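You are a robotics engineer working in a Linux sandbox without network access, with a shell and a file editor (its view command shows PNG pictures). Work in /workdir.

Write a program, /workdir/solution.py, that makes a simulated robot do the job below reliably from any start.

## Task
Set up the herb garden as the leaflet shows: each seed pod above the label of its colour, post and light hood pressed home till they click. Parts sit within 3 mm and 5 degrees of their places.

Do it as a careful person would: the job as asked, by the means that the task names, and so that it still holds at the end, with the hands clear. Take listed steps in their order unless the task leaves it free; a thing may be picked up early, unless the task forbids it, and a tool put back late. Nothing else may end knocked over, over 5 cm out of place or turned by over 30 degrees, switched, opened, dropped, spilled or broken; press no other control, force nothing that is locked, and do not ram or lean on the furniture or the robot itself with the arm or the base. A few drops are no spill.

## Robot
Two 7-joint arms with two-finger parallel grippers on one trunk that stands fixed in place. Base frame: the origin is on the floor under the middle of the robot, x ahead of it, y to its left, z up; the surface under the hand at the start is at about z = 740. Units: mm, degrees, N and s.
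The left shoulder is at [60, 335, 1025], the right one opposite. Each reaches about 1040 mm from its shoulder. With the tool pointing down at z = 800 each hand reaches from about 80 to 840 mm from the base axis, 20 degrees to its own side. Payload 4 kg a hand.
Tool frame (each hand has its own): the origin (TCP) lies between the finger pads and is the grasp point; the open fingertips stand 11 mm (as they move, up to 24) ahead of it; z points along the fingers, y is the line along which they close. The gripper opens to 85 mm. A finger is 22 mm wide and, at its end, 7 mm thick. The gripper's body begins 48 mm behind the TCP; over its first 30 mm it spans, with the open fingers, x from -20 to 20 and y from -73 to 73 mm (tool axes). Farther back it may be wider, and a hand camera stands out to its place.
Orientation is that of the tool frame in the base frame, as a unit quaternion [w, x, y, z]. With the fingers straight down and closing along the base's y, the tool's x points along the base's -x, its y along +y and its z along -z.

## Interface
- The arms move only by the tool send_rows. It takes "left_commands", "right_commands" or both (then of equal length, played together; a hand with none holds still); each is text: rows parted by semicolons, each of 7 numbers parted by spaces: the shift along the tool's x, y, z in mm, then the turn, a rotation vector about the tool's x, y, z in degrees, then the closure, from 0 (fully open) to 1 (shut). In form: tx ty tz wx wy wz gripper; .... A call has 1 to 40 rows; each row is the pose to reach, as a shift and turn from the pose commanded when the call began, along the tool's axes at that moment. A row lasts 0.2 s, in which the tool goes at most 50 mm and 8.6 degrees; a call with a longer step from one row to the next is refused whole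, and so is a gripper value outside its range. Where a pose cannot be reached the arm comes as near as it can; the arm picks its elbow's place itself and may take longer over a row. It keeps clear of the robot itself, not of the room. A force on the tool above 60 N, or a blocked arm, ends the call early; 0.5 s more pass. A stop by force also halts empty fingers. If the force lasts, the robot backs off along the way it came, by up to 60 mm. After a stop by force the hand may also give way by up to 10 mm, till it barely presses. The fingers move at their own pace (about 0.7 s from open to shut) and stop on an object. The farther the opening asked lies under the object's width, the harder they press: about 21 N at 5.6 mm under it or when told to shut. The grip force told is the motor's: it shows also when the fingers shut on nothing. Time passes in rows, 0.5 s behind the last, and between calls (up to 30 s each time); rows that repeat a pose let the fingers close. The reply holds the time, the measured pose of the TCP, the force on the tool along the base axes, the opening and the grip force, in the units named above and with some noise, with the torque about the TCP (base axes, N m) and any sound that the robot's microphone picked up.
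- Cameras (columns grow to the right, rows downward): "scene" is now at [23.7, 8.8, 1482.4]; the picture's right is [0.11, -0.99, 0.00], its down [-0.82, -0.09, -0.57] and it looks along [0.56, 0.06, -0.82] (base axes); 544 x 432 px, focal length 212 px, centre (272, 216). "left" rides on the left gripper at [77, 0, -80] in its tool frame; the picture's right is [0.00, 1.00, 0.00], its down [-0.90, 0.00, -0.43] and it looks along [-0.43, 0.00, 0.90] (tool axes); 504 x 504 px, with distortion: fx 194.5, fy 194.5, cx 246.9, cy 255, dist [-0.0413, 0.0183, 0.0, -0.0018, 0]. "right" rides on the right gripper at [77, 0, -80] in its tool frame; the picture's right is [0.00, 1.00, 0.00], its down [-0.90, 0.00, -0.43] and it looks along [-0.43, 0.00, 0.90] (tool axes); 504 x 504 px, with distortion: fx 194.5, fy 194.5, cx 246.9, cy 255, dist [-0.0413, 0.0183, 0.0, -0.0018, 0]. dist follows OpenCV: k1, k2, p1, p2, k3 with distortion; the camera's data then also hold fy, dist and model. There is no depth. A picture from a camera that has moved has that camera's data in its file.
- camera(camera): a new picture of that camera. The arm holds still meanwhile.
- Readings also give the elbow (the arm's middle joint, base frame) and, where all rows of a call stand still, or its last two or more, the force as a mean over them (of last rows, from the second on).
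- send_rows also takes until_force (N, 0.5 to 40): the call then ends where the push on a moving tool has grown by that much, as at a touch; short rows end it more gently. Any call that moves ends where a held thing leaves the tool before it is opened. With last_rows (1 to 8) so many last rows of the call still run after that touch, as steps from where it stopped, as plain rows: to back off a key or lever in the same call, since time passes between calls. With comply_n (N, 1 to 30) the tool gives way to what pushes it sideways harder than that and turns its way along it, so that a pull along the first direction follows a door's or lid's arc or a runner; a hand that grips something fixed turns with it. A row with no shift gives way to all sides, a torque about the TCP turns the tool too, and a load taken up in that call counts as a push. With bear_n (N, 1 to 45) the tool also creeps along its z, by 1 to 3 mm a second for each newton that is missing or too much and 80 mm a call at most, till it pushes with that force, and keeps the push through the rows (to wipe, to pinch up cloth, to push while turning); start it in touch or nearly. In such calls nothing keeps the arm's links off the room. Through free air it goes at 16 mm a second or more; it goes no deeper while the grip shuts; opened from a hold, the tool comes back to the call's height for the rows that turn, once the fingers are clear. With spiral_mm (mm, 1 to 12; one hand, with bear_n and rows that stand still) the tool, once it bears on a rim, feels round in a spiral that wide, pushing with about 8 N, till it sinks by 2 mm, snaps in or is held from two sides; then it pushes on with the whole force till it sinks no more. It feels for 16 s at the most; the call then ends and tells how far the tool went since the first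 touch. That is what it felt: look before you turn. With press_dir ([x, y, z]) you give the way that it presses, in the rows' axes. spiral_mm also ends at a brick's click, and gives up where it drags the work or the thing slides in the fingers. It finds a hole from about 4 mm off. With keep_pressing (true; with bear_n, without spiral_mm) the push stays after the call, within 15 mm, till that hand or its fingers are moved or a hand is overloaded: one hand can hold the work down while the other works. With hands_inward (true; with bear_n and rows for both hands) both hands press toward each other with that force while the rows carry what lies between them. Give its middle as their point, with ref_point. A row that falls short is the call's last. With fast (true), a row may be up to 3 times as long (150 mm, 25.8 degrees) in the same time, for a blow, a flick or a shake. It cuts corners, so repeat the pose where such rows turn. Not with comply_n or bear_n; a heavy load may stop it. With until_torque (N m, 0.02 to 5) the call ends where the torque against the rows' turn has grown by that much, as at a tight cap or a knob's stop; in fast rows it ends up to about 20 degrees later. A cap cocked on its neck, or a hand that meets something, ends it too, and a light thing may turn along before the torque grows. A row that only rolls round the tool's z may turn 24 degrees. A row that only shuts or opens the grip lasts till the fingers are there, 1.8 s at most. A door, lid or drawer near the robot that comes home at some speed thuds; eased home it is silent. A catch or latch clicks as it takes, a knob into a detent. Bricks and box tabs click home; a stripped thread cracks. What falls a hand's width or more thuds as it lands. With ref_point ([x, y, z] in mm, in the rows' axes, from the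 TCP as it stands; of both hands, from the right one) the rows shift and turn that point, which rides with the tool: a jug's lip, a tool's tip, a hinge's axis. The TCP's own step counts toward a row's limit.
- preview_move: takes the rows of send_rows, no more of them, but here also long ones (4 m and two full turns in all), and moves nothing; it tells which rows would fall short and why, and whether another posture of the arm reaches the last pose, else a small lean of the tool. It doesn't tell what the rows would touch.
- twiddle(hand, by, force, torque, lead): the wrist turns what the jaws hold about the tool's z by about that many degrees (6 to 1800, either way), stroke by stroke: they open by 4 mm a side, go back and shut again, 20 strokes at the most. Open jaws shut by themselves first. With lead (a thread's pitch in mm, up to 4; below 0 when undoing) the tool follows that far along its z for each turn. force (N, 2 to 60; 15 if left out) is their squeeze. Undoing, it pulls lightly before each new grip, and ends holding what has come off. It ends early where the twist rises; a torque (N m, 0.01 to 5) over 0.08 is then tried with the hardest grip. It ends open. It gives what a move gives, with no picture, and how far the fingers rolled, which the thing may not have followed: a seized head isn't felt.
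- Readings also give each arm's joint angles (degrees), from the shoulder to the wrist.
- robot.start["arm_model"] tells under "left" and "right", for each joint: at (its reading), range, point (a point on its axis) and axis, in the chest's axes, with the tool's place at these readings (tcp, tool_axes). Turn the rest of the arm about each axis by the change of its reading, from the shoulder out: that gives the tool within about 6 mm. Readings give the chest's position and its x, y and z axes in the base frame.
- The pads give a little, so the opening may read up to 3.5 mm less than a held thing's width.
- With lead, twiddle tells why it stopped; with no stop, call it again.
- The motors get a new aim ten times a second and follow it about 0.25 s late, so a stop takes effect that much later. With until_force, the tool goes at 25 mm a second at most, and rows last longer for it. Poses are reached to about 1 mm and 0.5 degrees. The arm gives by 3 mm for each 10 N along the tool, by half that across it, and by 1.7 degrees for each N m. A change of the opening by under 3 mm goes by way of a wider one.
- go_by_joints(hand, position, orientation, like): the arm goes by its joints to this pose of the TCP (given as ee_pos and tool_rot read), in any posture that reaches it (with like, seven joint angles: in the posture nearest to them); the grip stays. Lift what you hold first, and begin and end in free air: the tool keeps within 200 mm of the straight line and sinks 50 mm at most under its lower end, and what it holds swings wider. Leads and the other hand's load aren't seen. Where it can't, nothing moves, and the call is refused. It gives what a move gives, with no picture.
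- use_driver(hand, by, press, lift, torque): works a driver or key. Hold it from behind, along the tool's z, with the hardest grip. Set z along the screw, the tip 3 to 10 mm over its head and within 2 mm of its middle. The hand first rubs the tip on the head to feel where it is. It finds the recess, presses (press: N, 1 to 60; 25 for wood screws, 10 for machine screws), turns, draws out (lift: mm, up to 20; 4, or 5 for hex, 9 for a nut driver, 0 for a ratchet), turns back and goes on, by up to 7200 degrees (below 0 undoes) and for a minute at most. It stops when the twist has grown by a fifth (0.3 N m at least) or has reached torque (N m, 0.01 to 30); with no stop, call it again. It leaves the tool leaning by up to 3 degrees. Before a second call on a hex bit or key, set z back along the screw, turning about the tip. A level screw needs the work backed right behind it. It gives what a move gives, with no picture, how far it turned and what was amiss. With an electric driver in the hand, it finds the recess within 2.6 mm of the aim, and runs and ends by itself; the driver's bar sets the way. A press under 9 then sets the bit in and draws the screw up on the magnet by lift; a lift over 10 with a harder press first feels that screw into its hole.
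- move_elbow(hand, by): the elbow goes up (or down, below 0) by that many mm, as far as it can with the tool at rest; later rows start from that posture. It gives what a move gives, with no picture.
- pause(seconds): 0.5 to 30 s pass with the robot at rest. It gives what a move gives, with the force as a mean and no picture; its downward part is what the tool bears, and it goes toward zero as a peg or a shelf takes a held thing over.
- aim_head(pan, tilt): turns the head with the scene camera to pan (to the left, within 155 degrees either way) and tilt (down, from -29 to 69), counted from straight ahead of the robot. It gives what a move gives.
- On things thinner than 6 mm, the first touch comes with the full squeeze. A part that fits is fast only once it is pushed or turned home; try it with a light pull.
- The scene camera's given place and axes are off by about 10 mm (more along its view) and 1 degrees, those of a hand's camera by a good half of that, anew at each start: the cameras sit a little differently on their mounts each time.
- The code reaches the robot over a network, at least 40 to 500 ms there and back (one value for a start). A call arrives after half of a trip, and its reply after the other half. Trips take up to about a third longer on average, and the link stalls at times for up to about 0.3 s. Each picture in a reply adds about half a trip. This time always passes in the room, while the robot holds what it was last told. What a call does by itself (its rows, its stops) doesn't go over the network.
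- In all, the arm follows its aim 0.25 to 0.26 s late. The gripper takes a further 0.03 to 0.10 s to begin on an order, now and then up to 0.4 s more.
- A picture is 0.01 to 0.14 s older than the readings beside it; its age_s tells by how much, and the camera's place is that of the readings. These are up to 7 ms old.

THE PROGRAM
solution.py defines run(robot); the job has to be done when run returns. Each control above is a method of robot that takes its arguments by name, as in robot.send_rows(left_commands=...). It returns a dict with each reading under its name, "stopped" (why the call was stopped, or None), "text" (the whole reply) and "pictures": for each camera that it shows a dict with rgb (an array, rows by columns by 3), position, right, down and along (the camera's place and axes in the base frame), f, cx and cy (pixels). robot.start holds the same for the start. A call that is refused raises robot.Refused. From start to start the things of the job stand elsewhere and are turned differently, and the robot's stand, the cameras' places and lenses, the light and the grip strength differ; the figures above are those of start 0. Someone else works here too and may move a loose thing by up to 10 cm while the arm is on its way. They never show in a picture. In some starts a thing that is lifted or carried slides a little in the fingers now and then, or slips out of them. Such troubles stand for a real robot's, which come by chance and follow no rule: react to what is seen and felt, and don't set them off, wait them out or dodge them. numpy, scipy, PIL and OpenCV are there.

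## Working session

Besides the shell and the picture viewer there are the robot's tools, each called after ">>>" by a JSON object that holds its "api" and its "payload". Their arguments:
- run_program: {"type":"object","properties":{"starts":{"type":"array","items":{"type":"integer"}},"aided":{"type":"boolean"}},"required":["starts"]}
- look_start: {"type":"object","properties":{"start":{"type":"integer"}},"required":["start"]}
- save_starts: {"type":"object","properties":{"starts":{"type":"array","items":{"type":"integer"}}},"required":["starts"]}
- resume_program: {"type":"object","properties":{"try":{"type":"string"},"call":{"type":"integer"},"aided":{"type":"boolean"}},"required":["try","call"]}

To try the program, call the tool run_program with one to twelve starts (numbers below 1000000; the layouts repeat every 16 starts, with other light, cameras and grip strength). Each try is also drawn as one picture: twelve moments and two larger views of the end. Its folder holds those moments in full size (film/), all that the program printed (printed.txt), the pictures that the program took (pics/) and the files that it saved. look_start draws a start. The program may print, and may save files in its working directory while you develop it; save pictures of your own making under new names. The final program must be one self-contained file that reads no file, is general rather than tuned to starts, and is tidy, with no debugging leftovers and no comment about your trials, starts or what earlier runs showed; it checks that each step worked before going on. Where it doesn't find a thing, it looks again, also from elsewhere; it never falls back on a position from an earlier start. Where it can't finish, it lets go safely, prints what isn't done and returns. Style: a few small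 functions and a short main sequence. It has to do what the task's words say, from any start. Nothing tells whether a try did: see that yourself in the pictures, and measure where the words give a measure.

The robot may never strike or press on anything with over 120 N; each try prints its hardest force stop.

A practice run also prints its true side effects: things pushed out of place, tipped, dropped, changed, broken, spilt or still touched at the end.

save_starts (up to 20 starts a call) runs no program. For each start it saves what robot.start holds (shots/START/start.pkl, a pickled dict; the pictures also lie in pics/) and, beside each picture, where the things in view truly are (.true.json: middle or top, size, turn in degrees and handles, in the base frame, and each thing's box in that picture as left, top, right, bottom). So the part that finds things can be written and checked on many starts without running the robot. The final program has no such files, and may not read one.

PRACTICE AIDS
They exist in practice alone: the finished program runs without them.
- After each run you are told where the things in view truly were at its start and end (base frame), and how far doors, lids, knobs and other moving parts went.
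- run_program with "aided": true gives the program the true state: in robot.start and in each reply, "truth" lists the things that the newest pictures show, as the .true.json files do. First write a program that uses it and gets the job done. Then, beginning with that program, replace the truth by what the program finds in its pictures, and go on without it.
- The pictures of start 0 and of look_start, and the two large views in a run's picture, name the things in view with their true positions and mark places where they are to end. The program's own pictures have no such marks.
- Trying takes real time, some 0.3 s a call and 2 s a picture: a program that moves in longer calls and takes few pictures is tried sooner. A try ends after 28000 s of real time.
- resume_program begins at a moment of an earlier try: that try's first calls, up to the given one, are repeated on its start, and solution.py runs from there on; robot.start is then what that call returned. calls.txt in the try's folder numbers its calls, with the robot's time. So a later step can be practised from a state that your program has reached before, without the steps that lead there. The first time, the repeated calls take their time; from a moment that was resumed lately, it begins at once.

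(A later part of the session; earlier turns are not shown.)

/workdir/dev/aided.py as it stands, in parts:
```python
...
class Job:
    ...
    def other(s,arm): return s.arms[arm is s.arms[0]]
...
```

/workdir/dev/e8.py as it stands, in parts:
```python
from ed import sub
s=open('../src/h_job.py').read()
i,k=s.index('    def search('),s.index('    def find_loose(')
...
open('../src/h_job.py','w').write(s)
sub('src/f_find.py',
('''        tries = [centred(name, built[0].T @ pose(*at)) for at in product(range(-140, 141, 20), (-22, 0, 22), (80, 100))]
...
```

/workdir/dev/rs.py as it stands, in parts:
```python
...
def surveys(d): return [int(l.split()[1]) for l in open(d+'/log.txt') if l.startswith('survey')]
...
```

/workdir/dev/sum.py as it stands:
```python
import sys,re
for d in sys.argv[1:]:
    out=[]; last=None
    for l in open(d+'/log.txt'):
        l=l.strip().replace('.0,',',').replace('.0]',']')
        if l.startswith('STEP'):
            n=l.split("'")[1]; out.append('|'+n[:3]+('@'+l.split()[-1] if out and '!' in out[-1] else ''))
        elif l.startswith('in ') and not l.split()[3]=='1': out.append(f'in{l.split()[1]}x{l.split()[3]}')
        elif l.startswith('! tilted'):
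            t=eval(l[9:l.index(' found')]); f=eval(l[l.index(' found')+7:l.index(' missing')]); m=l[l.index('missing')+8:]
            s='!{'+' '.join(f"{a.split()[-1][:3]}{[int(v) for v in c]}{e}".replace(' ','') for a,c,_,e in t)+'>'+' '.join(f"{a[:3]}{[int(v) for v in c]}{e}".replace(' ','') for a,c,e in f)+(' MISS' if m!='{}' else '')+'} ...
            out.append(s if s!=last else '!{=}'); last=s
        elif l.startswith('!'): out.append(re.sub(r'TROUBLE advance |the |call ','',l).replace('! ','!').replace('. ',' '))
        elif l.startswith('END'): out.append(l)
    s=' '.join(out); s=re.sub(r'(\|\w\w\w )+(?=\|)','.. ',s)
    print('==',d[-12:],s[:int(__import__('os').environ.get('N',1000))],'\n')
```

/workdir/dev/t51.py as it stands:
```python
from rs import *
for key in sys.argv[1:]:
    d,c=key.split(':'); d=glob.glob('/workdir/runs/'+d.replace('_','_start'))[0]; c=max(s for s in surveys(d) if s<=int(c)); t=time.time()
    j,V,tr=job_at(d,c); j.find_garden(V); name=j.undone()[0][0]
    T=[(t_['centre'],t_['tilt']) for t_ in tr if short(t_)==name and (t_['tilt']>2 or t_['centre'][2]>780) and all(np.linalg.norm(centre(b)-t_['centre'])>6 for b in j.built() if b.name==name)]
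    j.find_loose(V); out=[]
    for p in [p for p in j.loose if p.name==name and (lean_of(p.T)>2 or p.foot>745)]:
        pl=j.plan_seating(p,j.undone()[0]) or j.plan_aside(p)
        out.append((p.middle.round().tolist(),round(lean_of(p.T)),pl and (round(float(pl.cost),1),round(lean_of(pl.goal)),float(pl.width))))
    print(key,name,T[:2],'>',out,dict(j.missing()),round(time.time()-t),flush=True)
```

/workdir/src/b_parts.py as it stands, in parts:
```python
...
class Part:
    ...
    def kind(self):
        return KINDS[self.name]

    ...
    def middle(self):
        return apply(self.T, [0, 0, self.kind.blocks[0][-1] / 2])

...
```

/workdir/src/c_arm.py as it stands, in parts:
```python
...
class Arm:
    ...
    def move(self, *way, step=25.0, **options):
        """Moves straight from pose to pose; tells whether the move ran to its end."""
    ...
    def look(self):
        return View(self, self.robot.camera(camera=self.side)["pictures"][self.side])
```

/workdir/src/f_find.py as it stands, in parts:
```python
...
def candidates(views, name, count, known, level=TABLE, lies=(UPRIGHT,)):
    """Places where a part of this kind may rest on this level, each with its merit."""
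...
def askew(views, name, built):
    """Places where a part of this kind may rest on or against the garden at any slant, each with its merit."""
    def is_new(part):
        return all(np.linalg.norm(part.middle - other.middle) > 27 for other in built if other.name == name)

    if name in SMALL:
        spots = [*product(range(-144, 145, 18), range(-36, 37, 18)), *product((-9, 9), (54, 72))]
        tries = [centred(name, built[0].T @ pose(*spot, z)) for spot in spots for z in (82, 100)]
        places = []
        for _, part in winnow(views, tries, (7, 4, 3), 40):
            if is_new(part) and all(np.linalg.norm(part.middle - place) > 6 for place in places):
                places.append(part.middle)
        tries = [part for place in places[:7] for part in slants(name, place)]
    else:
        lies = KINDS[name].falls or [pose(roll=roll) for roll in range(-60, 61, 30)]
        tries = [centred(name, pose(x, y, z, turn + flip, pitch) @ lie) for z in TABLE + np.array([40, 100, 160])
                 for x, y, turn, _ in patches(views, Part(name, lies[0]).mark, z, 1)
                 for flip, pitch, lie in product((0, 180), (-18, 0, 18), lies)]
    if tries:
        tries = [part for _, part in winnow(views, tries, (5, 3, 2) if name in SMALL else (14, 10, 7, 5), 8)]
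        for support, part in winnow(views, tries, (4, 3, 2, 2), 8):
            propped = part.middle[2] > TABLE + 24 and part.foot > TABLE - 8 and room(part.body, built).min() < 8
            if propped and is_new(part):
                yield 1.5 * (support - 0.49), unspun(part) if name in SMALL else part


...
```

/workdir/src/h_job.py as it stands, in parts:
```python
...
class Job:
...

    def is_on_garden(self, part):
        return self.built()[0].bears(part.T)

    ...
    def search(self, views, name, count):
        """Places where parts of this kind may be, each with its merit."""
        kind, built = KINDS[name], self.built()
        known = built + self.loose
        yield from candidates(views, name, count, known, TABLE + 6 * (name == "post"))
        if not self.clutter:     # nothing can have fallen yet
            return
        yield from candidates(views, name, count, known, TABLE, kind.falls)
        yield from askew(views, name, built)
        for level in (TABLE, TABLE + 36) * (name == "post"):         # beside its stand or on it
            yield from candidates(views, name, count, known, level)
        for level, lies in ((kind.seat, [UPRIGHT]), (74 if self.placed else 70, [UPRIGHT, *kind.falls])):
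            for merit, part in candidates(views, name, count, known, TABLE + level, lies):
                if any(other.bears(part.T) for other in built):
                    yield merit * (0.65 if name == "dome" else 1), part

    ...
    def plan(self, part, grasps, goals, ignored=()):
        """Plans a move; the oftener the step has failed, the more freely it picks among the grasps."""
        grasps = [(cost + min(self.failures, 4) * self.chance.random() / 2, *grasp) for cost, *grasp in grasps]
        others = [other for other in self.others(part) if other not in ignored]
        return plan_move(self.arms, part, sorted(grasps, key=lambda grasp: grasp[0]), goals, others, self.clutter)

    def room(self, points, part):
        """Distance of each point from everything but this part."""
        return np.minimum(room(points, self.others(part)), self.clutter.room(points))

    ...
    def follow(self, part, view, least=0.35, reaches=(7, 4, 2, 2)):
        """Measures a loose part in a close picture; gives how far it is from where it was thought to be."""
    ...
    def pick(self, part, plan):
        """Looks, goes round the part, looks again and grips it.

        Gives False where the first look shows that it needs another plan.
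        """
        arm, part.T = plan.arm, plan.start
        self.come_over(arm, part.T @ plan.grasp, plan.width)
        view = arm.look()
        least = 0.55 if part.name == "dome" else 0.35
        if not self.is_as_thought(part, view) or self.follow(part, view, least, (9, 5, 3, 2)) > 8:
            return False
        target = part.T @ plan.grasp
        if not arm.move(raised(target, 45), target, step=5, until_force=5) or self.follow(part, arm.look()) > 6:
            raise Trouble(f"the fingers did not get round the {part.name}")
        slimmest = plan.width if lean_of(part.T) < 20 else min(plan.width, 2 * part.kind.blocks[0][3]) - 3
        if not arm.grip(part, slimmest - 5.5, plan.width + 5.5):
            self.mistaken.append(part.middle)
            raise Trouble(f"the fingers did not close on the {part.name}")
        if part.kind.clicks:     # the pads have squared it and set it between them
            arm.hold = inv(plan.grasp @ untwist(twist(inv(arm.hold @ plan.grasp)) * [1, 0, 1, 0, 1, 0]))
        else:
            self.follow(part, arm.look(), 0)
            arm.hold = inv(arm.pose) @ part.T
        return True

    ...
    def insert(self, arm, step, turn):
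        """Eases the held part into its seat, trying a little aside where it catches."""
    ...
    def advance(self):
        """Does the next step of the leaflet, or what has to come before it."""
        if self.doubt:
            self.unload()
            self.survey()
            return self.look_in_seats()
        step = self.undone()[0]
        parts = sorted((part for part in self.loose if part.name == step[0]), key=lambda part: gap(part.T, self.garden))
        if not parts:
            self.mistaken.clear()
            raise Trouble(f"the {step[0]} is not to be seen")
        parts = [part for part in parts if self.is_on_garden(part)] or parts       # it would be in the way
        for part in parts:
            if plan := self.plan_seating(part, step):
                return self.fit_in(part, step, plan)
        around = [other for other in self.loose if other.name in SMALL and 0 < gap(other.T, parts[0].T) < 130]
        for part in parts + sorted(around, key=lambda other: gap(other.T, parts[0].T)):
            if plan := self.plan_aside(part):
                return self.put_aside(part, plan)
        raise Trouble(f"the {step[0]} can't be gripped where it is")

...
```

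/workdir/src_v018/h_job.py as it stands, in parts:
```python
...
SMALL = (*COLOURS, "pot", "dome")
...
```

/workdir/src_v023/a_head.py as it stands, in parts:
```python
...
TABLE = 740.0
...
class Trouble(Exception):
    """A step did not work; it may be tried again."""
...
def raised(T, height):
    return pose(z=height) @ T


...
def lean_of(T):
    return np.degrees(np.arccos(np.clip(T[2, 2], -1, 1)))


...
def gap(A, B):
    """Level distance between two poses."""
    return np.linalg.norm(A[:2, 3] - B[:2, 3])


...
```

View /workdir/dev/a.png

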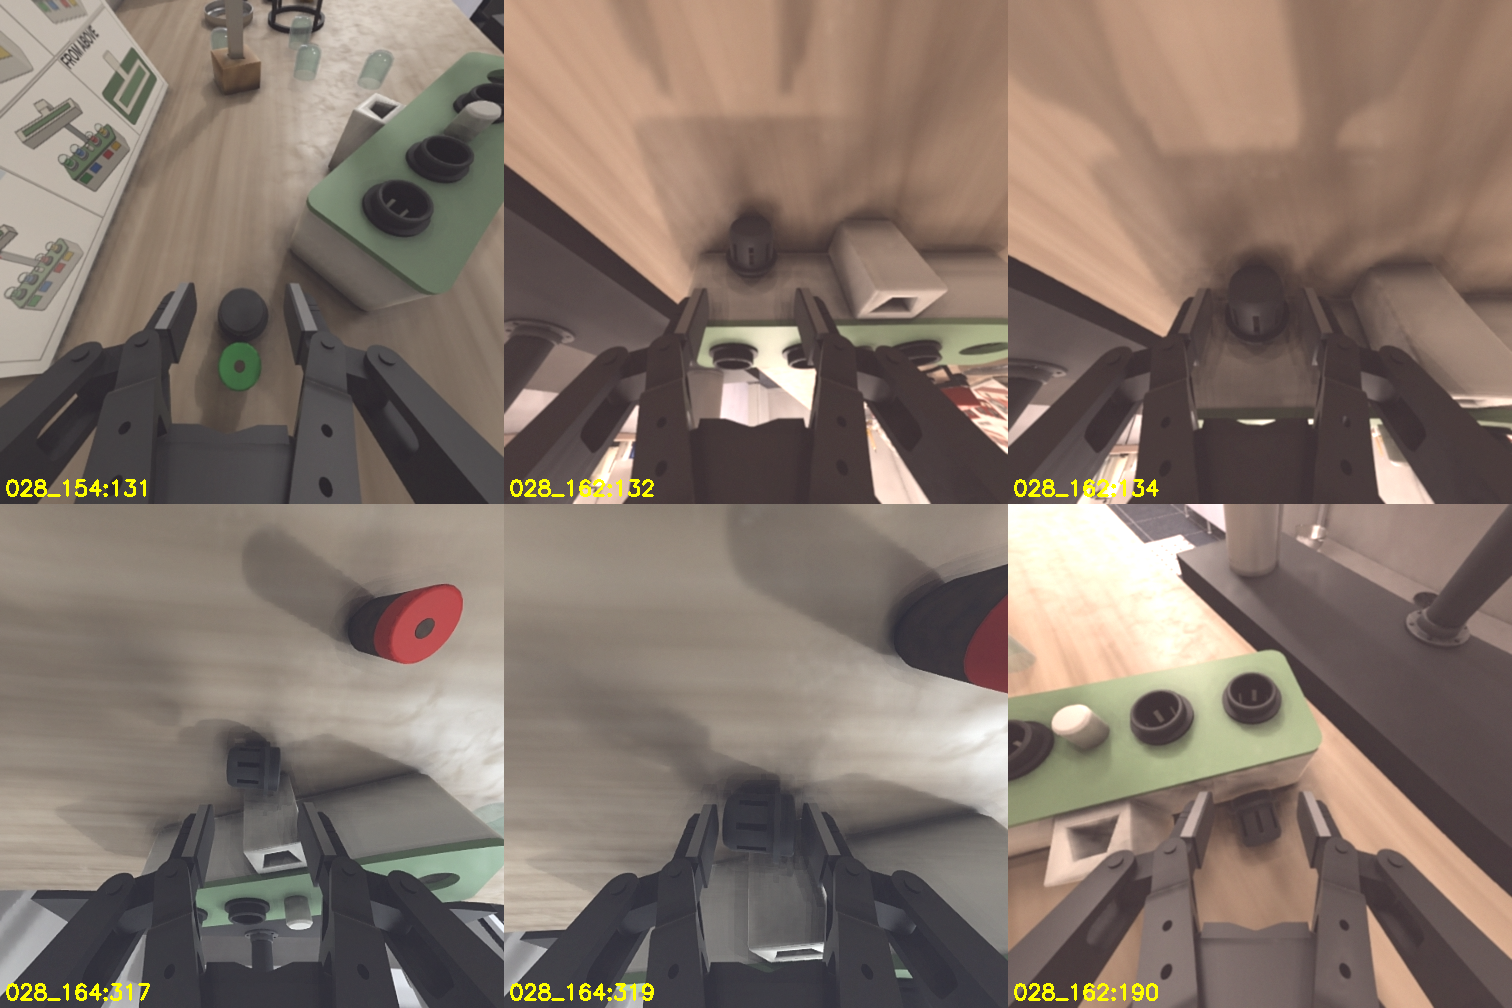

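```bash
cd /workdir; cat drop.sh build.sh; cat dev/drop.py 2>/dev/null; cp -r src src_v028; python3 - <<'E'
import sys; sys.path.insert(0,'/workdir/dev'); from ed import sub
sub('src/h_job.py',
("""        target = part.T @ plan.grasp
        if not arm.move(raised(target, 45), target, step=5, until_force=5) or self.follow(part, arm.look()) > 6:
            raise Trouble(f"the fingers did not get round the {part.name}")
        slimmest = plan.width if lean_of(part.T) < 20 else min(plan.width, 2 * part.kind.blocks[0][3]) - 3
""","""        target, fallen = part.T @ plan.grasp, lean_of(part.T) > 20
        arrived = arm.move(raised(target, 45), target, step=5, until_force=5)
        if not arrived or self.follow(part, arm.look(), 0.1 if fallen else 0.35) > 6:
            raise Trouble(f"the fingers did not get round the {part.name}")
        slimmest = min(plan.width, 2 * part.kind.blocks[0][3]) - 3 if fallen else plan.width
"""),
("""        around = [other for other in self.loose if other.name in SMALL and 0 < gap(other.T, parts[0].T) < 130]
        for part in parts + sorted(around, key=lambda other: gap(other.T, parts[0].T)):
""","""        crowding = self.neighbours(parts[0], 70) if self.failures % 2 == 0 < self.failures else []
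        for part in crowding + parts + self.neighbours(parts[0], 130):
"""),
("""    def is_on_garden(self, part):
""","""    def neighbours(self, part, reach):
        \"\"\"The small loose parts around this one, the nearest first.\"\"\"
        near = [other for other in self.loose if other.name in SMALL and 0 < gap(other.T, part.T) < reach]
        return sorted(near, key=lambda other: gap(other.T, part.T))

    def is_on_garden(self, part):
"""))
E
```

```text
cd /workdir; sh build.sh dev; cat dev/drop.py >> solution.py; echo "TRIES=14
PLAN=lambda n:(1,{'deck':.6,'post':.6,'hood':.5}.get(n,.22))" >> solution.py
cd /workdir; cat src/[a-z]_*.py > solution.py; [ "$1" = dev ] && cat dev/spy.py >> solution.py; python3 -c "import ast;ast.parse(open('solution.py').read())"; wc -l solution.py

DROP={'armed':False,'n':Counter()}
_send=Arm.send
def send(self,rows,**o):
    if DROP['armed'] and len(rows)>3:
        DROP['armed']=False; i=min(int(DROP['rng'].integers(5,14)),len(rows)-3); rows=rows[:i+4]
        w=self.held_width; self.held_width=None
        text=";".join(" ".join(f"{v:.3f}" for v in (*twist(inv(self.aim) @ T), 1.0 if k<i else 0.0)) for k,T in enumerate(rows))
        self.note(self.robot.send_rows(**{f"{self.side}_commands": text}),rows[-1]); self.closure=0.0
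        raise Trouble(f'DROP at {rows[i][:3,3].round()}')
    return _send(self,rows,**o)
Arm.send=send
_carry=Job.carry
def carry(self,arm,T):
    part=arm.part
    if 'rng' not in DROP: DROP['rng']=np.random.default_rng(int(abs(self.garden[0,3]*1000)))
    k=len(self.placed)
    if traceback.extract_stack()[-2].name=='fit_in' and DROP['n'][k]<PLAN(part.name)[0] and DROP['rng'].random()<PLAN(part.name)[1]:
        DROP['n'][k]+=1; DROP['armed']=True
    return _carry(self,arm,T)
Job.carry=carry
def truths():
    seen={}
    for r in SPY.recent[-8:]:
        for t in r or []: seen[t['name'],tuple(t['centre'])]=t
    return [(t['name'][-9:],t['centre'],t['yaw'],t['tilt']) for t in seen.values() if t['tilt']>2 and t['name'].split()[-1] in('pod','pot','dome','deck','post','hood')]
hook(Job,'find_loose',lambda r,j,v:j.clutter and say('! tilted',truths(),'found',[(p.name,p.middle.round().tolist(),int(lean_of(p.T))) for p in j.loose if lean_of(p.T)>2 or p.foot>750],'missing',dict(j.missing())))
```

```bash
cd /workdir; python3 - <<'E'
import sys; sys.path.insert(0,'/workdir/dev'); from ed import sub
sub('src/h_job.py',("if self.failures % 2 == 0 < self.failures else []","if self.failures % 3 == 2 else []"))
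E
sh drop.sh
```

```text
1424 solution.py
```

>>> {"api": "run_program", "payload": {"starts": [154,162,164,173,174,175,176,177,179,181,182,183], "aided": true}}

```text
start 154: the program ran to its end; ended at 758 s after 343 calls; force stops 0; side effects: none; picture: runs/029_start154/film.png
truly, at the start (base frame, mm): herb garden tank middle [486.0, 14.0, 775.0], turned -132.0 degrees; planting deck middle [711.0, 10.0, 755.0], turned -91.0 degrees; net pot middle [509.0, 252.0, 759.0], turned 101.0 degrees; green seed pod middle [649.0, 210.0, 763.0], turned 26.0 degrees; sprouting dome middle [718.0, -305.0, 758.0], turned 60.0 degrees; net pot middle [359.0, 276.0, 759.0], turned -38.0 degrees; blue seed pod middle [386.0, 212.0, 763.0], turned 44.0 degrees; sprouting dome middle [564.0, -249.0, 758.0], turned -72.0 degrees; net pot middle [725.0, 224.0, 759.0], turned -176.0 degrees; red seed pod middle [665.0, 279.0, 763.0], turned -164.0 degrees; sprouting dome middle [452.0, -227.0, 758.0], turned 126.0 degrees; net pot middle [572.0, 210.0, 759.0], turned 167.0 degrees; yellow seed pod middle [805.0, 358.0, 763.0], turned -174.0 degrees; sprouting dome middle [568.0, -365.0, 758.0], turned 14.0 degrees; lamp post middle [686.0, -215.0, 831.0], turned -66.0 degrees; grow light hood middle [571.0, 452.0, 752.0], turned 48.0 degrees
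truly, at the end (base frame, mm): herb garden tank middle [489.0, 12.0, 775.0], turned -132.0 degrees; planting deck middle [476.0, 24.0, 819.0], turned -132.0 degrees; net pot middle [507.0, 59.0, 806.0], turned 114.0 degrees; green seed pod middle [551.0, 106.0, 814.0], turned 48.0 degrees; sprouting dome middle [401.0, -58.0, 836.0], turned 47.0 degrees; net pot middle [443.0, -11.0, 806.0], turned -38.0 degrees; blue seed pod middle [507.0, 59.0, 814.0], turned 51.0 degrees; sprouting dome middle [506.0, 58.0, 836.0], turned -68.0 degrees; net pot middle [400.0, -59.0, 806.0], turned 157.0 degrees; red seed pod middle [444.0, -11.0, 814.0], turned -150.0 degrees; sprouting dome middle [551.0, 106.0, 836.0], turned 91.0 degrees; net pot middle [551.0, 107.0, 806.0], turned -164.0 degrees; yellow seed pod middle [401.0, -60.0, 814.0], turned 89.0 degrees; sprouting dome middle [444.0, -11.0, 836.0], turned 4.0 degrees; lamp post middle [525.0, -21.0, 855.0], turned -132.0 degrees; grow light hood middle [498.0, 4.0, 936.0], turned -132.0 degrees

start 162: the program ran to its end; ended at 1430 s after 656 calls; force stops 0; side effects: none; picture: runs/029_start162/film.png
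truly, at the start (base frame, mm): herb garden tank middle [403.0, -12.0, 775.0], turned -20.0 degrees; planting deck middle [723.0, 0.0, 755.0], turned -90.0 degrees; net pot middle [562.0, 155.0, 759.0], turned -65.0 degrees; green seed pod middle [622.0, 206.0, 763.0], turned -109.0 degrees; sprouting dome middle [719.0, -355.0, 758.0], turned 119.0 degrees; net pot middle [777.0, 295.0, 759.0], turned 70.0 degrees; blue seed pod middle [699.0, 212.0, 763.0], turned 135.0 degrees; sprouting dome middle [518.0, -172.0, 758.0], turned 11.0 degrees; net pot middle [415.0, 146.0, 759.0], turned -177.0 degrees; red seed pod middle [696.0, 267.0, 763.0], turned 74.0 degrees; sprouting dome middle [482.0, -287.0, 758.0], turned -50.0 degrees; net pot middle [579.0, 277.0, 759.0], turned -62.0 degrees; yellow seed pod middle [362.0, 266.0, 763.0], turned -53.0 degrees; sprouting dome middle [601.0, -300.0, 758.0], turned -72.0 degrees; lamp post middle [695.0, -203.0, 831.0], turned -97.0 degrees; grow light hood middle [562.0, 496.0, 752.0], turned 37.0 degrees
truly, at the end (base frame, mm): herb garden tank middle [403.0, -12.0, 775.0], turned -20.0 degrees; planting deck middle [397.0, -29.0, 819.0], turned -20.0 degrees; net pot middle [292.0, 9.0, 806.0], turned -85.0 degrees; green seed pod middle [292.0, 9.0, 814.0], turned -114.0 degrees; sprouting dome middle [500.0, -68.0, 836.0], turned -122.0 degrees; net pot middle [353.0, -14.0, 806.0], turned 47.0 degrees; blue seed pod middle [353.0, -14.0, 814.0], turned 142.0 degrees; sprouting dome middle [291.0, 10.0, 836.0], turned 47.0 degrees; net pot middle [501.0, -68.0, 806.0], turned -140.0 degrees; sprouting dome middle [352.0, -14.0, 836.0], turned -44.0 degrees; net pot middle [441.0, -46.0, 806.0], turned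 -48.0 degrees; sprouting dome middle [440.0, -45.0, 836.0], turned -75.0 degrees; lamp post middle [420.0, 35.0, 855.0], turned -20.0 degrees; grow light hood middle [407.0, 0.0, 936.0], turned -20.0 degrees; pan support middle [568.0, -485.0, 765.0], turned 80.0 degrees; large burner crown middle [533.0, -615.0, 750.0], turned -55.0 degrees

start 164: the program ran to its end; ended at 541 s after 194 calls; force stops 0; side effects: none; picture: runs/029_start164/film.png
truly, at the start (base frame, mm): herb garden tank middle [430.0, 30.0, 775.0], turned -68.0 degrees; planting deck middle [718.0, 0.0, 755.0], turned -89.0 degrees; net pot middle [639.0, 251.0, 759.0], turned 27.0 degrees; green seed pod middle [723.0, 258.0, 763.0], turned -142.0 degrees; sprouting dome middle [482.0, -332.0, 758.0], turned 31.0 degrees; net pot middle [841.0, 287.0, 759.0], turned 71.0 degrees; blue seed pod middle [705.0, 310.0, 763.0], turned 53.0 degrees; sprouting dome middle [557.0, -213.0, 758.0], turned -86.0 degrees; net pot middle [520.0, 272.0, 759.0], turned 43.0 degrees; red seed pod middle [618.0, 9.0, 763.0], turned 45.0 degrees; sprouting dome middle [454.0, -207.0, 758.0], turned 143.0 degrees; net pot middle [425.0, 240.0, 759.0], turned 53.0 degrees; yellow seed pod middle [766.0, 348.0, 763.0], turned 71.0 degrees; sprouting dome middle [709.0, -307.0, 758.0], turned -166.0 degrees; lamp post middle [683.0, -222.0, 831.0], turned -113.0 degrees; grow light hood middle [572.0, 466.0, 752.0], turned -32.0 degrees
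truly, at the end (base frame, mm): herb garden tank middle [430.0, 30.0, 775.0], turned -68.0 degrees; planting deck middle [656.0, 9.0, 776.0], turned -78.0 degrees; net pot middle [639.0, 251.0, 759.0], turned 27.0 degrees; green seed pod middle [723.0, 258.0, 763.0], turned -142.0 degrees; sprouting dome middle [482.0, -332.0, 758.0], turned 31.0 degrees; net pot middle [841.0, 287.0, 759.0], turned 71.0 degrees; blue seed pod middle [705.0, 310.0, 763.0], turned 53.0 degrees; sprouting dome middle [557.0, -213.0, 758.0], turned -86.0 degrees; net pot middle [520.0, 272.0, 759.0], turned 43.0 degrees; red seed pod middle [610.0, 8.0, 763.0], turned 44.0 degrees; sprouting dome middle [454.0, -207.0, 758.0], turned 143.0 degrees; net pot middle [425.0, 240.0, 759.0], turned 53.0 degrees; yellow seed pod middle [766.0, 348.0, 763.0], turned 71.0 degrees; sprouting dome middle [709.0, -307.0, 758.0], turned -166.0 degrees; lamp post middle [683.0, -222.0, 831.0], turned -113.0 degrees; grow light hood middle [572.0, 466.0, 752.0], turned -32.0 degrees
Not done: deck, pot, pot, pot, pot, green, blue, red, yellow, dome, dome, dome, dome, post, hood
Because the deck is not to be seen

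start 173: the program ran to its end; ended at 853 s after 387 calls; force stops 0; side effects: none; picture: runs/029_start173/film.png
truly, at the start (base frame, mm): herb garden tank middle [548.0, -8.0, 775.0], turned -92.0 degrees; planting deck middle [713.0, 43.0, 755.0], turned 84.0 degrees; net pot middle [390.0, 23.0, 759.0], turned 3.0 degrees; green seed pod middle [797.0, 235.0, 763.0], turned 140.0 degrees; sprouting dome middle [411.0, -276.0, 758.0], turned -105.0 degrees; net pot middle [429.0, 345.0, 759.0], turned -84.0 degrees; blue seed pod middle [674.0, 359.0, 763.0], turned -56.0 degrees; sprouting dome middle [387.0, -127.0, 758.0], turned -31.0 degrees; net pot middle [418.0, 128.0, 759.0], turned -104.0 degrees; red seed pod middle [347.0, 78.0, 763.0], turned -161.0 degrees; sprouting dome middle [774.0, -338.0, 758.0], turned 11.0 degrees; net pot middle [579.0, 226.0, 759.0], turned -158.0 degrees; yellow seed pod middle [498.0, 257.0, 763.0], turned -28.0 degrees; sprouting dome middle [603.0, -255.0, 758.0], turned 146.0 degrees; lamp post middle [694.0, -181.0, 831.0], turned -84.0 degrees; grow light hood middle [573.0, 453.0, 752.0], turned 2.0 degrees
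truly, at the end (base frame, mm): herb garden tank middle [548.0, -4.0, 775.0], turned -92.0 degrees; planting deck middle [529.0, -4.0, 819.0], turned 89.0 degrees; net pot middle [531.0, 109.0, 806.0], turned 11.0 degrees; green seed pod middle [531.0, 108.0, 814.0], turned 92.0 degrees; sprouting dome middle [527.0, -52.0, 836.0], turned -91.0 degrees; net pot middle [526.0, -116.0, 806.0], turned -71.0 degrees; blue seed pod middle [529.0, 42.0, 814.0], turned -88.0 degrees; sprouting dome middle [531.0, 109.0, 836.0], turned -32.0 degrees; net pot middle [530.0, 43.0, 806.0], turned -101.0 degrees; red seed pod middle [528.0, -51.0, 814.0], turned -163.0 degrees; sprouting dome middle [526.0, -116.0, 836.0], turned 68.0 degrees; net pot middle [528.0, -51.0, 806.0], turned -172.0 degrees; yellow seed pod middle [526.0, -116.0, 814.0], turned -28.0 degrees; sprouting dome middle [530.0, 42.0, 836.0], turned -154.0 degrees; lamp post middle [597.0, -6.0, 855.0], turned -92.0 degrees; grow light hood middle [560.0, -5.0, 936.0], turned -91.0 degrees

start 174: the program ran to its end; ended at 784 s after 320 calls; force stops 0; side effects: none; picture: runs/029_start174/film.png
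truly, at the start (base frame, mm): herb garden tank middle [564.0, 83.0, 775.0], turned -89.0 degrees; planting deck middle [716.0, 65.0, 755.0], turned -92.0 degrees; net pot middle [768.0, 344.0, 759.0], turned 112.0 degrees; green seed pod middle [434.0, 175.0, 763.0], turned 132.0 degrees; sprouting dome middle [455.0, -305.0, 758.0], turned -62.0 degrees; net pot middle [368.0, 218.0, 759.0], turned 114.0 degrees; blue seed pod middle [834.0, 392.0, 763.0], turned 175.0 degrees; sprouting dome middle [365.0, -4.0, 758.0], turned 125.0 degrees; net pot middle [548.0, 317.0, 759.0], turned 57.0 degrees; red seed pod middle [680.0, 314.0, 763.0], turned -153.0 degrees; sprouting dome middle [634.0, -161.0, 758.0], turned 21.0 degrees; net pot middle [434.0, 93.0, 759.0], turned -120.0 degrees; yellow seed pod middle [849.0, 309.0, 763.0], turned 135.0 degrees; sprouting dome middle [757.0, -213.0, 758.0], turned -57.0 degrees; lamp post middle [659.0, -258.0, 831.0], turned -118.0 degrees; grow light hood middle [595.0, 494.0, 752.0], turned -153.0 degrees
truly, at the end (base frame, mm): herb garden tank middle [564.0, 83.0, 775.0], turned -89.0 degrees; planting deck middle [545.0, 82.0, 819.0], turned -90.0 degrees; net pot middle [688.0, 319.0, 806.0], turned 109.0 degrees; green seed pod middle [434.0, 175.0, 763.0], turned 132.0 degrees; sprouting dome middle [455.0, -305.0, 758.0], turned -62.0 degrees; net pot middle [545.0, 36.0, 806.0], turned 99.0 degrees; blue seed pod middle [834.0, 392.0, 763.0], turned 175.0 degrees; sprouting dome middle [365.0, -4.0, 758.0], turned 125.0 degrees; net pot middle [545.0, 130.0, 806.0], turned 31.0 degrees; red seed pod middle [680.0, 314.0, 763.0], turned -153.0 degrees; sprouting dome middle [634.0, -161.0, 758.0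], turned 21.0 degrees; net pot middle [544.0, 194.0, 806.0], turned -146.0 degrees; yellow seed pod middle [849.0, 309.0, 763.0], turned 135.0 degrees; sprouting dome middle [757.0, -213.0, 758.0], turned -57.0 degrees; lamp post middle [659.0, -258.0, 831.0], turned -118.0 degrees; grow light hood middle [595.0, 494.0, 752.0], turned -153.0 degrees
Not done: pot, green, blue, red, yellow, dome, dome, dome, dome, post, hood
Because the tries for this step are used up

start 175: the program ran to its end; ended at 903 s after 403 calls; force stops 0; side effects: none; picture: runs/029_start175/film.png
truly, at the start (base frame, mm): herb garden tank middle [476.0, -109.0, 775.0], turned 21.0 degrees; planting deck middle [714.0, 57.0, 755.0], turned -90.0 degrees; net pot middle [369.0, 115.0, 759.0], turned 105.0 degrees; green seed pod middle [696.0, 242.0, 763.0], turned -88.0 degrees; sprouting dome middle [532.0, -367.0, 758.0], turned 179.0 degrees; net pot middle [418.0, 239.0, 759.0], turned -159.0 degrees; blue seed pod middle [351.0, 176.0, 763.0], turned 78.0 degrees; sprouting dome middle [382.0, -387.0, 758.0], turned -159.0 degrees; net pot middle [610.0, 168.0, 759.0], turned -67.0 degrees; red seed pod middle [546.0, 212.0, 763.0], turned -98.0 degrees; sprouting dome middle [436.0, -303.0, 758.0], turned 99.0 degrees; net pot middle [832.0, 313.0, 759.0], turned -16.0 degrees; yellow seed pod middle [702.0, 334.0, 763.0], turned 171.0 degrees; sprouting dome middle [700.0, -362.0, 758.0], turned -176.0 degrees; lamp post middle [702.0, -239.0, 831.0], turned -85.0 degrees; grow light hood middle [528.0, 453.0, 752.0], turned 52.0 degrees
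truly, at the end (base frame, mm): herb garden tank middle [477.0, -109.0, 775.0], turned 21.0 degrees; planting deck middle [484.0, -126.0, 819.0], turned -159.0 degrees; net pot middle [380.0, -166.0, 806.0], turned 111.0 degrees; green seed pod middle [380.0, -166.0, 814.0], turned -85.0 degrees; sprouting dome middle [439.0, -143.0, 836.0], turned -132.0 degrees; net pot middle [528.0, -110.0, 806.0], turned -173.0 degrees; blue seed pod middle [439.0, -143.0, 814.0], turned 100.0 degrees; sprouting dome middle [526.0, -110.0, 836.0], turned -144.0 degrees; net pot middle [440.0, -143.0, 806.0], turned -58.0 degrees; red seed pod middle [528.0, -109.0, 814.0], turned -110.0 degrees; sprouting dome middle [379.0, -166.0, 836.0], turned 104.0 degrees; yellow seed pod middle [588.0, -87.0, 814.0], turned 160.0 degrees; sprouting dome middle [587.0, -87.0, 836.0], turned -166.0 degrees; lamp post middle [459.0, -62.0, 855.0], turned 21.0 degrees; grow light hood middle [472.0, -97.0, 936.0], turned 21.0 degrees; pan support middle [568.0, -485.0, 765.0], turned 80.0 degrees

start 176: the program ran to its end; ended at 1160 s after 461 calls; force stops 0; side effects: none; picture: runs/029_start176/film.png
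truly, at the start (base frame, mm): herb garden tank middle [566.0, 18.0, 775.0], turned -83.0 degrees; planting deck middle [723.0, 0.0, 755.0], turned -90.0 degrees; net pot middle [606.0, 248.0, 759.0], turned 130.0 degrees; green seed pod middle [716.0, 293.0, 763.0], turned -85.0 degrees; sprouting dome middle [366.0, -112.0, 758.0], turned 14.0 degrees; net pot middle [358.0, 116.0, 759.0], turned 19.0 degrees; blue seed pod middle [757.0, 237.0, 763.0], turned -105.0 degrees; sprouting dome middle [594.0, -346.0, 758.0], turned -40.0 degrees; net pot middle [411.0, 230.0, 759.0], turned -99.0 degrees; red seed pod middle [661.0, 321.0, 763.0], turned 111.0 degrees; sprouting dome middle [445.0, -265.0, 758.0], turned 16.0 degrees; net pot middle [432.0, 62.0, 759.0], turned -163.0 degrees; yellow seed pod middle [486.0, 230.0, 763.0], turned -112.0 degrees; sprouting dome middle [818.0, -247.0, 758.0], turned -49.0 degrees; lamp post middle [662.0, -238.0, 831.0], turned -112.0 degrees; grow light hood middle [623.0, 449.0, 752.0], turned 16.0 degrees
truly, at the end (base frame, mm): herb garden tank middle [567.0, 18.0, 775.0], turned -83.0 degrees; planting deck middle [548.0, 16.0, 819.0], turned -83.0 degrees; net pot middle [554.0, -31.0, 806.0], turned 116.0 degrees; green seed pod middle [535.0, 126.0, 814.0], turned -109.0 degrees; sprouting dome middle [535.0, 127.0, 836.0], turned 19.0 degrees; net pot middle [543.0, 62.0, 806.0], turned 7.0 degrees; blue seed pod middle [542.0, 62.0, 814.0], turned -156.0 degrees; sprouting dome middle [554.0, -31.0, 836.0], turned -3.0 degrees; net pot middle [562.0, -95.0, 806.0], turned -120.0 degrees; red seed pod middle [554.0, -32.0, 814.0], turned 92.0 degrees; sprouting dome middle [542.0, 61.0, 836.0], turned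 36.0 degrees; net pot middle [535.0, 126.0, 806.0], turned -170.0 degrees; yellow seed pod middle [561.0, -95.0, 814.0], turned -89.0 degrees; sprouting dome middle [562.0, -94.0, 836.0], turned -84.0 degrees; lamp post middle [616.0, 24.0, 855.0], turned -83.0 degrees; grow light hood middle [579.0, 20.0, 936.0], turned -83.0 degrees

start 177: the program ran to its end; ended at 785 s after 339 calls; force stops 0; side effects: none; picture: runs/029_start177/film.png
truly, at the start (base frame, mm): herb garden tank middle [466.0, 40.0, 775.0], turned -1.0 degrees; planting deck middle [773.0, 50.0, 755.0], turned -90.0 degrees; net pot middle [837.0, 417.0, 759.0], turned -178.0 degrees; green seed pod middle [952.0, 389.0, 763.0], turned 78.0 degrees; sprouting dome middle [616.0, -79.0, 758.0], turned 171.0 degrees; net pot middle [640.0, 274.0, 759.0], turned 63.0 degrees; blue seed pod middle [589.0, 156.0, 763.0], turned -5.0 degrees; sprouting dome middle [399.0, -220.0, 758.0], turned -71.0 degrees; net pot middle [487.0, 258.0, 759.0], turned 88.0 degrees; red seed pod middle [742.0, 326.0, 763.0], turned 162.0 degrees; sprouting dome middle [515.0, -77.0, 758.0], turned -151.0 degrees; net pot middle [660.0, 378.0, 759.0], turned -80.0 degrees; yellow seed pod middle [661.0, 132.0, 763.0], turned -11.0 degrees; sprouting dome middle [567.0, -238.0, 758.0], turned 153.0 degrees; lamp post middle [688.0, -159.0, 831.0], turned -82.0 degrees; grow light hood middle [656.0, 491.0, 752.0], turned 5.0 degrees
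truly, at the end (base frame, mm): herb garden tank middle [468.0, 39.0, 775.0], turned -1.0 degrees; planting deck middle [468.0, 21.0, 819.0], turned 179.0 degrees; green seed pod middle [357.0, 22.0, 814.0], turned -38.0 degrees; net pot middle [357.0, 22.0, 806.0], turned 83.0 degrees; sprouting dome middle [356.0, 23.0, 836.0], turned -92.0 degrees; lamp post middle [468.0, 89.0, 855.0], turned -2.0 degrees; grow light hood middle [468.0, 52.0, 936.0], turned -1.0 degrees; pan support middle [618.0, -435.0, 765.0], turned 80.0 degrees; large burner crown middle [583.0, -565.0, 750.0], turned -55.0 degrees

start 179: the program ran to its end; ended at 865 s after 410 calls; force stops 0; side effects: none; picture: runs/029_start179/film.png
truly, at the start (base frame, mm): herb garden tank middle [416.0, 145.0, 775.0], turned 6.0 degrees; planting deck middle [661.0, -3.0, 755.0], turned -97.0 degrees; net pot middle [584.0, 363.0, 759.0], turned 156.0 degrees; green seed pod middle [744.0, 302.0, 763.0], turned 42.0 degrees; sprouting dome middle [774.0, -214.0, 758.0], turned -25.0 degrees; net pot middle [367.0, 352.0, 759.0], turned 152.0 degrees; blue seed pod middle [823.0, 354.0, 763.0], turned -115.0 degrees; sprouting dome middle [571.0, -202.0, 758.0], turned 172.0 degrees; net pot middle [429.0, 280.0, 759.0], turned 59.0 degrees; red seed pod middle [735.0, 413.0, 763.0], turned -104.0 degrees; sprouting dome middle [533.0, 0.0, 758.0], turned 132.0 degrees; net pot middle [733.0, 226.0, 759.0], turned 159.0 degrees; yellow seed pod middle [556.0, 426.0, 763.0], turned 138.0 degrees; sprouting dome middle [500.0, -211.0, 758.0], turned -104.0 degrees; lamp post middle [693.0, -215.0, 831.0], turned -97.0 degrees; grow light hood middle [795.0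, 549.0, 752.0], turned -23.0 degrees
truly, at the end (base frame, mm): herb garden tank middle [416.0, 144.0, 775.0], turned 6.0 degrees; planting deck middle [417.0, 125.0, 819.0], turned -174.0 degrees; net pot middle [464.0, 130.0, 806.0], turned 172.0 degrees; green seed pod middle [305.0, 115.0, 814.0], turned -42.0 degrees; sprouting dome middle [528.0, 137.0, 836.0], turned -51.0 degrees; net pot middle [370.0, 120.0, 806.0], turned 148.0 degrees; sprouting dome middle [463.0, 129.0, 836.0], turned -180.0 degrees; net pot middle [305.0, 114.0, 806.0], turned 63.0 degrees; sprouting dome middle [305.0, 115.0, 836.0], turned 170.0 degrees; net pot middle [528.0, 136.0, 806.0], turned 167.0 degrees; sprouting dome middle [370.0, 121.0, 836.0], turned -94.0 degrees; lamp post middle [411.0, 194.0, 855.0], turned 6.0 degrees; grow light hood middle [414.0, 157.0, 936.0], turned 5.0 degrees; pan support middle [568.0, -385.0, 765.0], turned 80.0 degrees; large burner crown middle [533.0, -515.0, 750.0], turned -55.0 degrees; small burner cover middle [623.0, -515.0, 747.0], turned 90.0 degrees

start 181: the program ran to its end; ended at 1008 s after 457 calls; force stops 0; side effects: none; picture: runs/029_start181/film.png
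truly, at the start (base frame, mm): herb garden tank middle [573.0, -5.0, 775.0], turned -88.0 degrees; planting deck middle [723.0, 0.0, 755.0], turned -90.0 degrees; net pot middle [444.0, 106.0, 759.0], turned 19.0 degrees; green seed pod middle [543.0, 222.0, 763.0], turned 124.0 degrees; sprouting dome middle [408.0, -157.0, 758.0], turned -111.0 degrees; net pot middle [365.0, 208.0, 759.0], turned -3.0 degrees; blue seed pod middle [657.0, 213.0, 763.0], turned -52.0 degrees; sprouting dome middle [798.0, -353.0, 758.0], turned -33.0 degrees; net pot middle [418.0, 35.0, 759.0], turned 61.0 degrees; red seed pod middle [841.0, 251.0, 763.0], turned 109.0 degrees; sprouting dome middle [396.0, -33.0, 758.0], turned -13.0 degrees; net pot middle [719.0, 288.0, 759.0], turned -94.0 degrees; yellow seed pod middle [740.0, 193.0, 763.0], turned 174.0 degrees; sprouting dome middle [467.0, -253.0, 758.0], turned 50.0 degrees; lamp post middle [693.0, -227.0, 831.0], turned -109.0 degrees; grow light hood middle [681.0, 479.0, 752.0], turned 29.0 degrees
truly, at the end (base frame, mm): herb garden tank middle [570.0, -5.0, 775.0], turned -88.0 degrees; planting deck middle [551.0, -6.0, 819.0], turned 92.0 degrees; net pot middle [550.0, 40.0, 806.0], turned -21.0 degrees; green seed pod middle [548.0, 105.0, 814.0], turned 108.0 degrees; sprouting dome middle [550.0, 41.0, 836.0], turned -94.0 degrees; net pot middle [552.0, -54.0, 806.0], turned 6.0 degrees; blue seed pod middle [550.0, 40.0, 814.0], turned -78.0 degrees; sprouting dome middle [555.0, -117.0, 836.0], turned 56.0 degrees; net pot middle [548.0, 105.0, 806.0], turned 76.0 degrees; red seed pod middle [551.0, -54.0, 814.0], turned 34.0 degrees; sprouting dome middle [548.0, 105.0, 836.0], turned 40.0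 degrees; net pot middle [555.0, -118.0, 806.0], turned -121.0 degrees; yellow seed pod middle [554.0, -119.0, 814.0], turned 132.0 degrees; sprouting dome middle [552.0, -53.0, 836.0], turned 80.0 degrees; lamp post middle [620.0, -4.0, 855.0], turned -89.0 degrees; grow light hood middle [583.0, -5.0, 936.0], turned -88.0 degrees

start 182: the program ran to its end; ended at 1160 s after 512 calls; force stops 0; side effects: none; picture: runs/029_start182/film.png
truly, at the start (base frame, mm): herb garden tank middle [568.0, -21.0, 775.0], turned -91.0 degrees; planting deck middle [735.0, 79.0, 755.0], turned -90.0 degrees; net pot middle [807.0, 295.0, 759.0], turned -162.0 degrees; green seed pod middle [552.0, 270.0, 763.0], turned 138.0 degrees; sprouting dome middle [814.0, -330.0, 758.0], turned 118.0 degrees; net pot middle [452.0, 149.0, 759.0], turned -82.0 degrees; blue seed pod middle [551.0, 191.0, 763.0], turned 5.0 degrees; sprouting dome middle [451.0, -197.0, 758.0], turned -177.0 degrees; net pot middle [441.0, 43.0, 759.0], turned -149.0 degrees; red seed pod middle [650.0, 224.0, 763.0], turned 16.0 degrees; sprouting dome middle [393.0, -331.0, 758.0], turned 31.0 degrees; net pot middle [611.0, 353.0, 759.0], turned 64.0 degrees; yellow seed pod middle [681.0, 306.0, 763.0], turned 83.0 degrees; sprouting dome middle [429.0, -110.0, 758.0], turned 128.0 degrees; lamp post middle [654.0, -233.0, 831.0], turned -74.0 degrees; grow light hood middle [603.0, 471.0, 752.0], turned 9.0 degrees
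truly, at the end (base frame, mm): herb garden tank middle [567.0, -21.0, 775.0], turned -91.0 degrees; planting deck middle [550.0, -21.0, 819.0], turned -91.0 degrees; net pot middle [548.0, -133.0, 806.0], turned 141.0 degrees; sprouting dome middle [550.0, -68.0, 836.0], turned 165.0 degrees; sprouting dome middle [550.0, 25.0, 836.0], turned 168.0 degrees; net pot middle [552.0, 91.0, 806.0], turned -162.0 degrees; red seed pod middle [549.0, -69.0, 814.0], turned -2.0 degrees; sprouting dome middle [548.0, -133.0, 836.0], turned 167.0 degrees; net pot middle [549.0, -68.0, 806.0], turned 48.0 degrees; yellow seed pod middle [548.0, -132.0, 814.0], turned 51.0 degrees; sprouting dome middle [552.0, 90.0, 836.0], turned 96.0 degrees; grow light hood middle [580.0, -21.0, 936.0], turned -91.0 degrees; pan support middle [568.0, -485.0, 765.0], turned 80.0 degrees; large burner crown middle [533.0, -615.0, 750.0], turned -55.0 degrees

start 183: the program ran to its end; ended at 1613 s after 724 calls; force stops 0; side effects: none; picture: runs/029_start183/film.png
truly, at the start (base frame, mm): herb garden tank middle [566.0, -50.0, 775.0], turned -90.0 degrees; planting deck middle [710.0, -41.0, 755.0], turned -89.0 degrees; net pot middle [449.0, 131.0, 759.0], turned 169.0 degrees; green seed pod middle [667.0, 168.0, 763.0], turned -52.0 degrees; sprouting dome middle [440.0, -179.0, 758.0], turned -130.0 degrees; net pot middle [742.0, 223.0, 759.0], turned -104.0 degrees; blue seed pod middle [665.0, 281.0, 763.0], turned 116.0 degrees; sprouting dome middle [416.0, -43.0, 758.0], turned -171.0 degrees; net pot middle [388.0, 26.0, 759.0], turned 77.0 degrees; red seed pod middle [759.0, 295.0, 763.0], turned -178.0 degrees; sprouting dome middle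 [649.0, -341.0, 758.0], turned -145.0 degrees; net pot middle [413.0, 226.0, 759.0], turned -125.0 degrees; yellow seed pod middle [565.0, 282.0, 763.0], turned -27.0 degrees; sprouting dome middle [421.0, -308.0, 758.0], turned 2.0 degrees; lamp post middle [779.0, -306.0, 831.0], turned -77.0 degrees; grow light hood middle [637.0, 400.0, 752.0], turned -8.0 degrees
truly, at the end (base frame, mm): herb garden tank middle [580.0, -49.0, 775.0], turned -90.0 degrees; planting deck middle [563.0, -48.0, 819.0], turned -90.0 degrees; net pot middle [563.0, -95.0, 806.0], turned -163.0 degrees; green seed pod middle [564.0, 63.0, 814.0], turned -69.0 degrees; sprouting dome middle [564.0, -2.0, 836.0], turned 171.0 degrees; net pot middle [563.0, -159.0, 806.0], turned -59.0 degrees; blue seed pod middle [564.0, -2.0, 814.0], turned 92.0 degrees; sprouting dome middle [564.0, 63.0, 836.0], turned 175.0 degrees; net pot middle [563.0, 64.0, 806.0], turned 77.0 degrees; red seed pod middle [562.0, -96.0, 814.0], turned -169.0 degrees; sprouting dome middle [563.0, -95.0, 836.0], turned -113.0 degrees; net pot middle [564.0, -1.0, 806.0], turned -143.0 degrees; yellow seed pod middle [563.0, -159.0, 814.0], turned -42.0 degrees; sprouting dome middle [564.0, -159.0, 836.0], turned -15.0 degrees; lamp post middle [630.0, -49.0, 855.0], turned -90.0 degrees; grow light hood middle [593.0, -49.0, 936.0], turned -90.0 degrees
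```

```bash
cd /workdir; grep -l BUG runs/029_*/log.txt; grep -c DROP runs/029_*/log.txt | tr '\n' ' '; echo; N=1800 python3 dev/sum.py runs/029_start{164,174,162,183}
```

```text
runs/029_start154/log.txt:2 runs/029_start162/log.txt:6 runs/029_start164/log.txt:1 runs/029_start173/log.txt:3 runs/029_start174/log.txt:1 runs/029_start175/log.txt:3 runs/029_start176/log.txt:5 runs/029_start177/log.txt:2 runs/029_start179/log.txt:3 runs/029_start181/log.txt:4 runs/029_start182/log.txt:5 runs/029_start183/log.txt:8 
== 029_start164 |dec !DROP at [627   2 849.] 36 !{dec[656,9,776]32> MISS} |dec@62 !deck is not to be seen 62 !{=} |dec@88 !deck is not to be seen 88 !{=} |dec@114 !deck is not to be seen 114 !{=} |dec@140 !deck is not to be seen 140 !{=} |dec@166 !deck is not to be seen 166 !{=} |dec@192 !deck is not to be seen 192 END 194 540.5 cpu 313 

== 029_start174 .. |pot !pot is not where it was 61 !{>} |pot@87 .. |pot !DROP at [681 309 856.] 128 !{>pot[619,-416,760]83} |pot@154 !aside pot 83 0 154 !pot is not where it was 159 !{> MISS} |pot@184 !pot is not to be seen 184 !{=} |pot@210 !pot is not to be seen 210 !{>pot[619,-417,760]82} |pot@236 !aside pot 82 0 236 !pot is not where it was 241 !{> MISS} |pot@266 !pot is not to be seen 266 !{=} |pot@292 !pot is not to be seen 292 !{>pot[619,-417,760]83} END 320 783.5 cpu 224 

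== 029_start162 |dec !DROP at [613 -13 869.] 36 !{>} |dec@62 |pot !DROP at [323  43 886.] 92 !{pot[386,97,759]83>pot[387,98,760]82} |pot@118 |pot !DROP at [447 106 866.] 143 !{pot[386,97,759]83 pot[452,72,759]83>pot[387,98,760]82 pot[452,73,760]83} |pot@169 |pot !aside pot 83 83 185 |pot@199 !aside pot 82 83 199 |pot@213 !aside pot 83 0 213 |pot@229 |pot !aside pot 83 0 245 |pot@261 !pot does not go in 308 !{>} |pot@340 .. |red !DROP at [538  77 817.] 397 !{=} |red@423 |yel !DROP at [395 197 817.] 448 !{=} |yel@474 .. |dom !DROP at [ 677 -300  896.] 548 !{dom[616,-384,758]180>dom[616,-383,758]179} |dom@573 !aside dome 179 90 573 |dom@590 !aside dome 90 0 590 |dom@606 .. |hoo END 656 1429.8 cpu 232 

== 029_start183 |dec !DROP at [672 -43 869.] 37 !{>} |dec@63 .. |pot !DROP at [499  65 896.] 109 !{pot[474,138,759]83>pot[474,138,760]83} |pot@135 |pot !DROP at [658 200 856.] 160 !{pot[474,138,759]83 pot[689,246,759]83>pot[474,138,760]83 pot[688,246,760]83} |pot@186 !aside pot 83 83 186 |pot@200 !aside pot 83 0 200 |pot@216 |pot !aside pot 83 83 232 |pot@246 !aside pot 83 0 246 |pot@262 .. |blu !DROP at [636 211 817.] 303 !{>} |blu@329 |red !it slipped out of fingers 354 !{pod[739,204,753]90>red[739,204,753]90} |red@381 !aside red 90 90 381 |red@396 !aside red 90 0 396 |red@414 |yel !DROP at [558 160 847.] 439 !{>} |yel@466 .. |dom !DROP at [ 507 -165  896.] 525 !{dom[387,-209,758]180>dom[388,-209,758]179} |dom@550 |dom !aside dome 179 90 567 |dom@586 !aside dome 90 0 586 |dom@602 |pos !DROP at [ 682 -258  925.] 627 !{>} |pos@653 |hoo !DROP at [637 346 787.] 678 !{=} |hoo@705 END 724 1613.1 cpu 299 
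```

```bash
cd /workdir; python3 - <<'E'
import sys; sys.path.insert(0,'/workdir/dev'); from ed import sub
sub('src/f_find.py',
("""            propped = part.middle[2] > TABLE + 24 and part.foot > TABLE - 8 and room(part.body, built).min() < 8
            if propped and is_new(part):
""","""            propped = part.middle[2] > TABLE + 24 and (name not in SMALL or room(part.body, built).min() < 8)
            if propped and part.foot > TABLE - 8 and is_new(part):
"""),
('''"""Places where a part of this kind may rest on or against the garden at any slant, each with its merit."""''',
 '''"""Places where a part of this kind may be propped up at any slant, each with its merit."""'''))
sub('src/h_job.py',
("""        for level in (TABLE, TABLE + 36) * (name == "post"):         # beside its stand or on it
            yield from candidates(views, name, count, known, level)
""","""        for level in {"post": (0, 36), "pot": (28, 47)}.get(name, ()):       # off its stand, or on another thing
            yield from candidates(views, name, count, known, TABLE + level)
"""))
E
cd dev; (python3 rs.py 029_164 $(python3 -c "
from rs import *
print(surveys('/workdir/runs/029_start164')[1])") deck; python3 t51.py 029_164:62) & (python3 rs.py 029_174 $(python3 -c "
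from rs import *
print([s for s in surveys('/workdir/runs/029_start174') if s<=154][-1])") pot; python3 t51.py 029_174:154 029_174:184); wait
```

```text
   pot 0.68 [687.4 321.  806.5] 0
   pot 0.27 [686.8 316.9 787.5] 0
   pot 0.18 [ 619.1 -416.2  760. ] 83
   pot 0.16 [ 617.4 -410.5  759.5] 0
   pot 0.16 [ 532.8 -472.5  760. ] 83
47 [('pot', [688.0, 319.0, 806.0], 109.0, 0), ('pot', [545.0, 36.0, 806.0], 99.0, 0), ('pot', [545.0, 130.0, 806.0], 31.0, 0), ('pot', [544.0, 194.0, 806.0], -146.0, 0)]
   deck 0.68 [657.4   9.4 776.2] 31
   deck 0.68 [657.4   9.3 776.2] 31
   deck 0.67 [657.4   9.4 776.2] 31
   deck 0.67 [657.4   9.4 776.3] 31
   deck 0.67 [657.4   9.4 776.3] 31
57 [('deck', [656.0, 9.0, 776.0], -78.0, 32)]
029_174:154 pot [([688.0, 319.0, 806.0], 0)] > [([687.0, 321.0, 807.0], 0, (0.1, 0, 41.0))] {} 50
029_174:184 pot [([688.0, 319.0, 806.0], 0)] > [([687.0, 321.0, 806.0], 0, (0.1, 0, 41.0))] {} 25
029_164:62 deck [([656.0, 9.0, 776.0], 32)] > [([652.0, 8.0, 768.0], 32, (1.4, 0, 22.0))] {} 68
```

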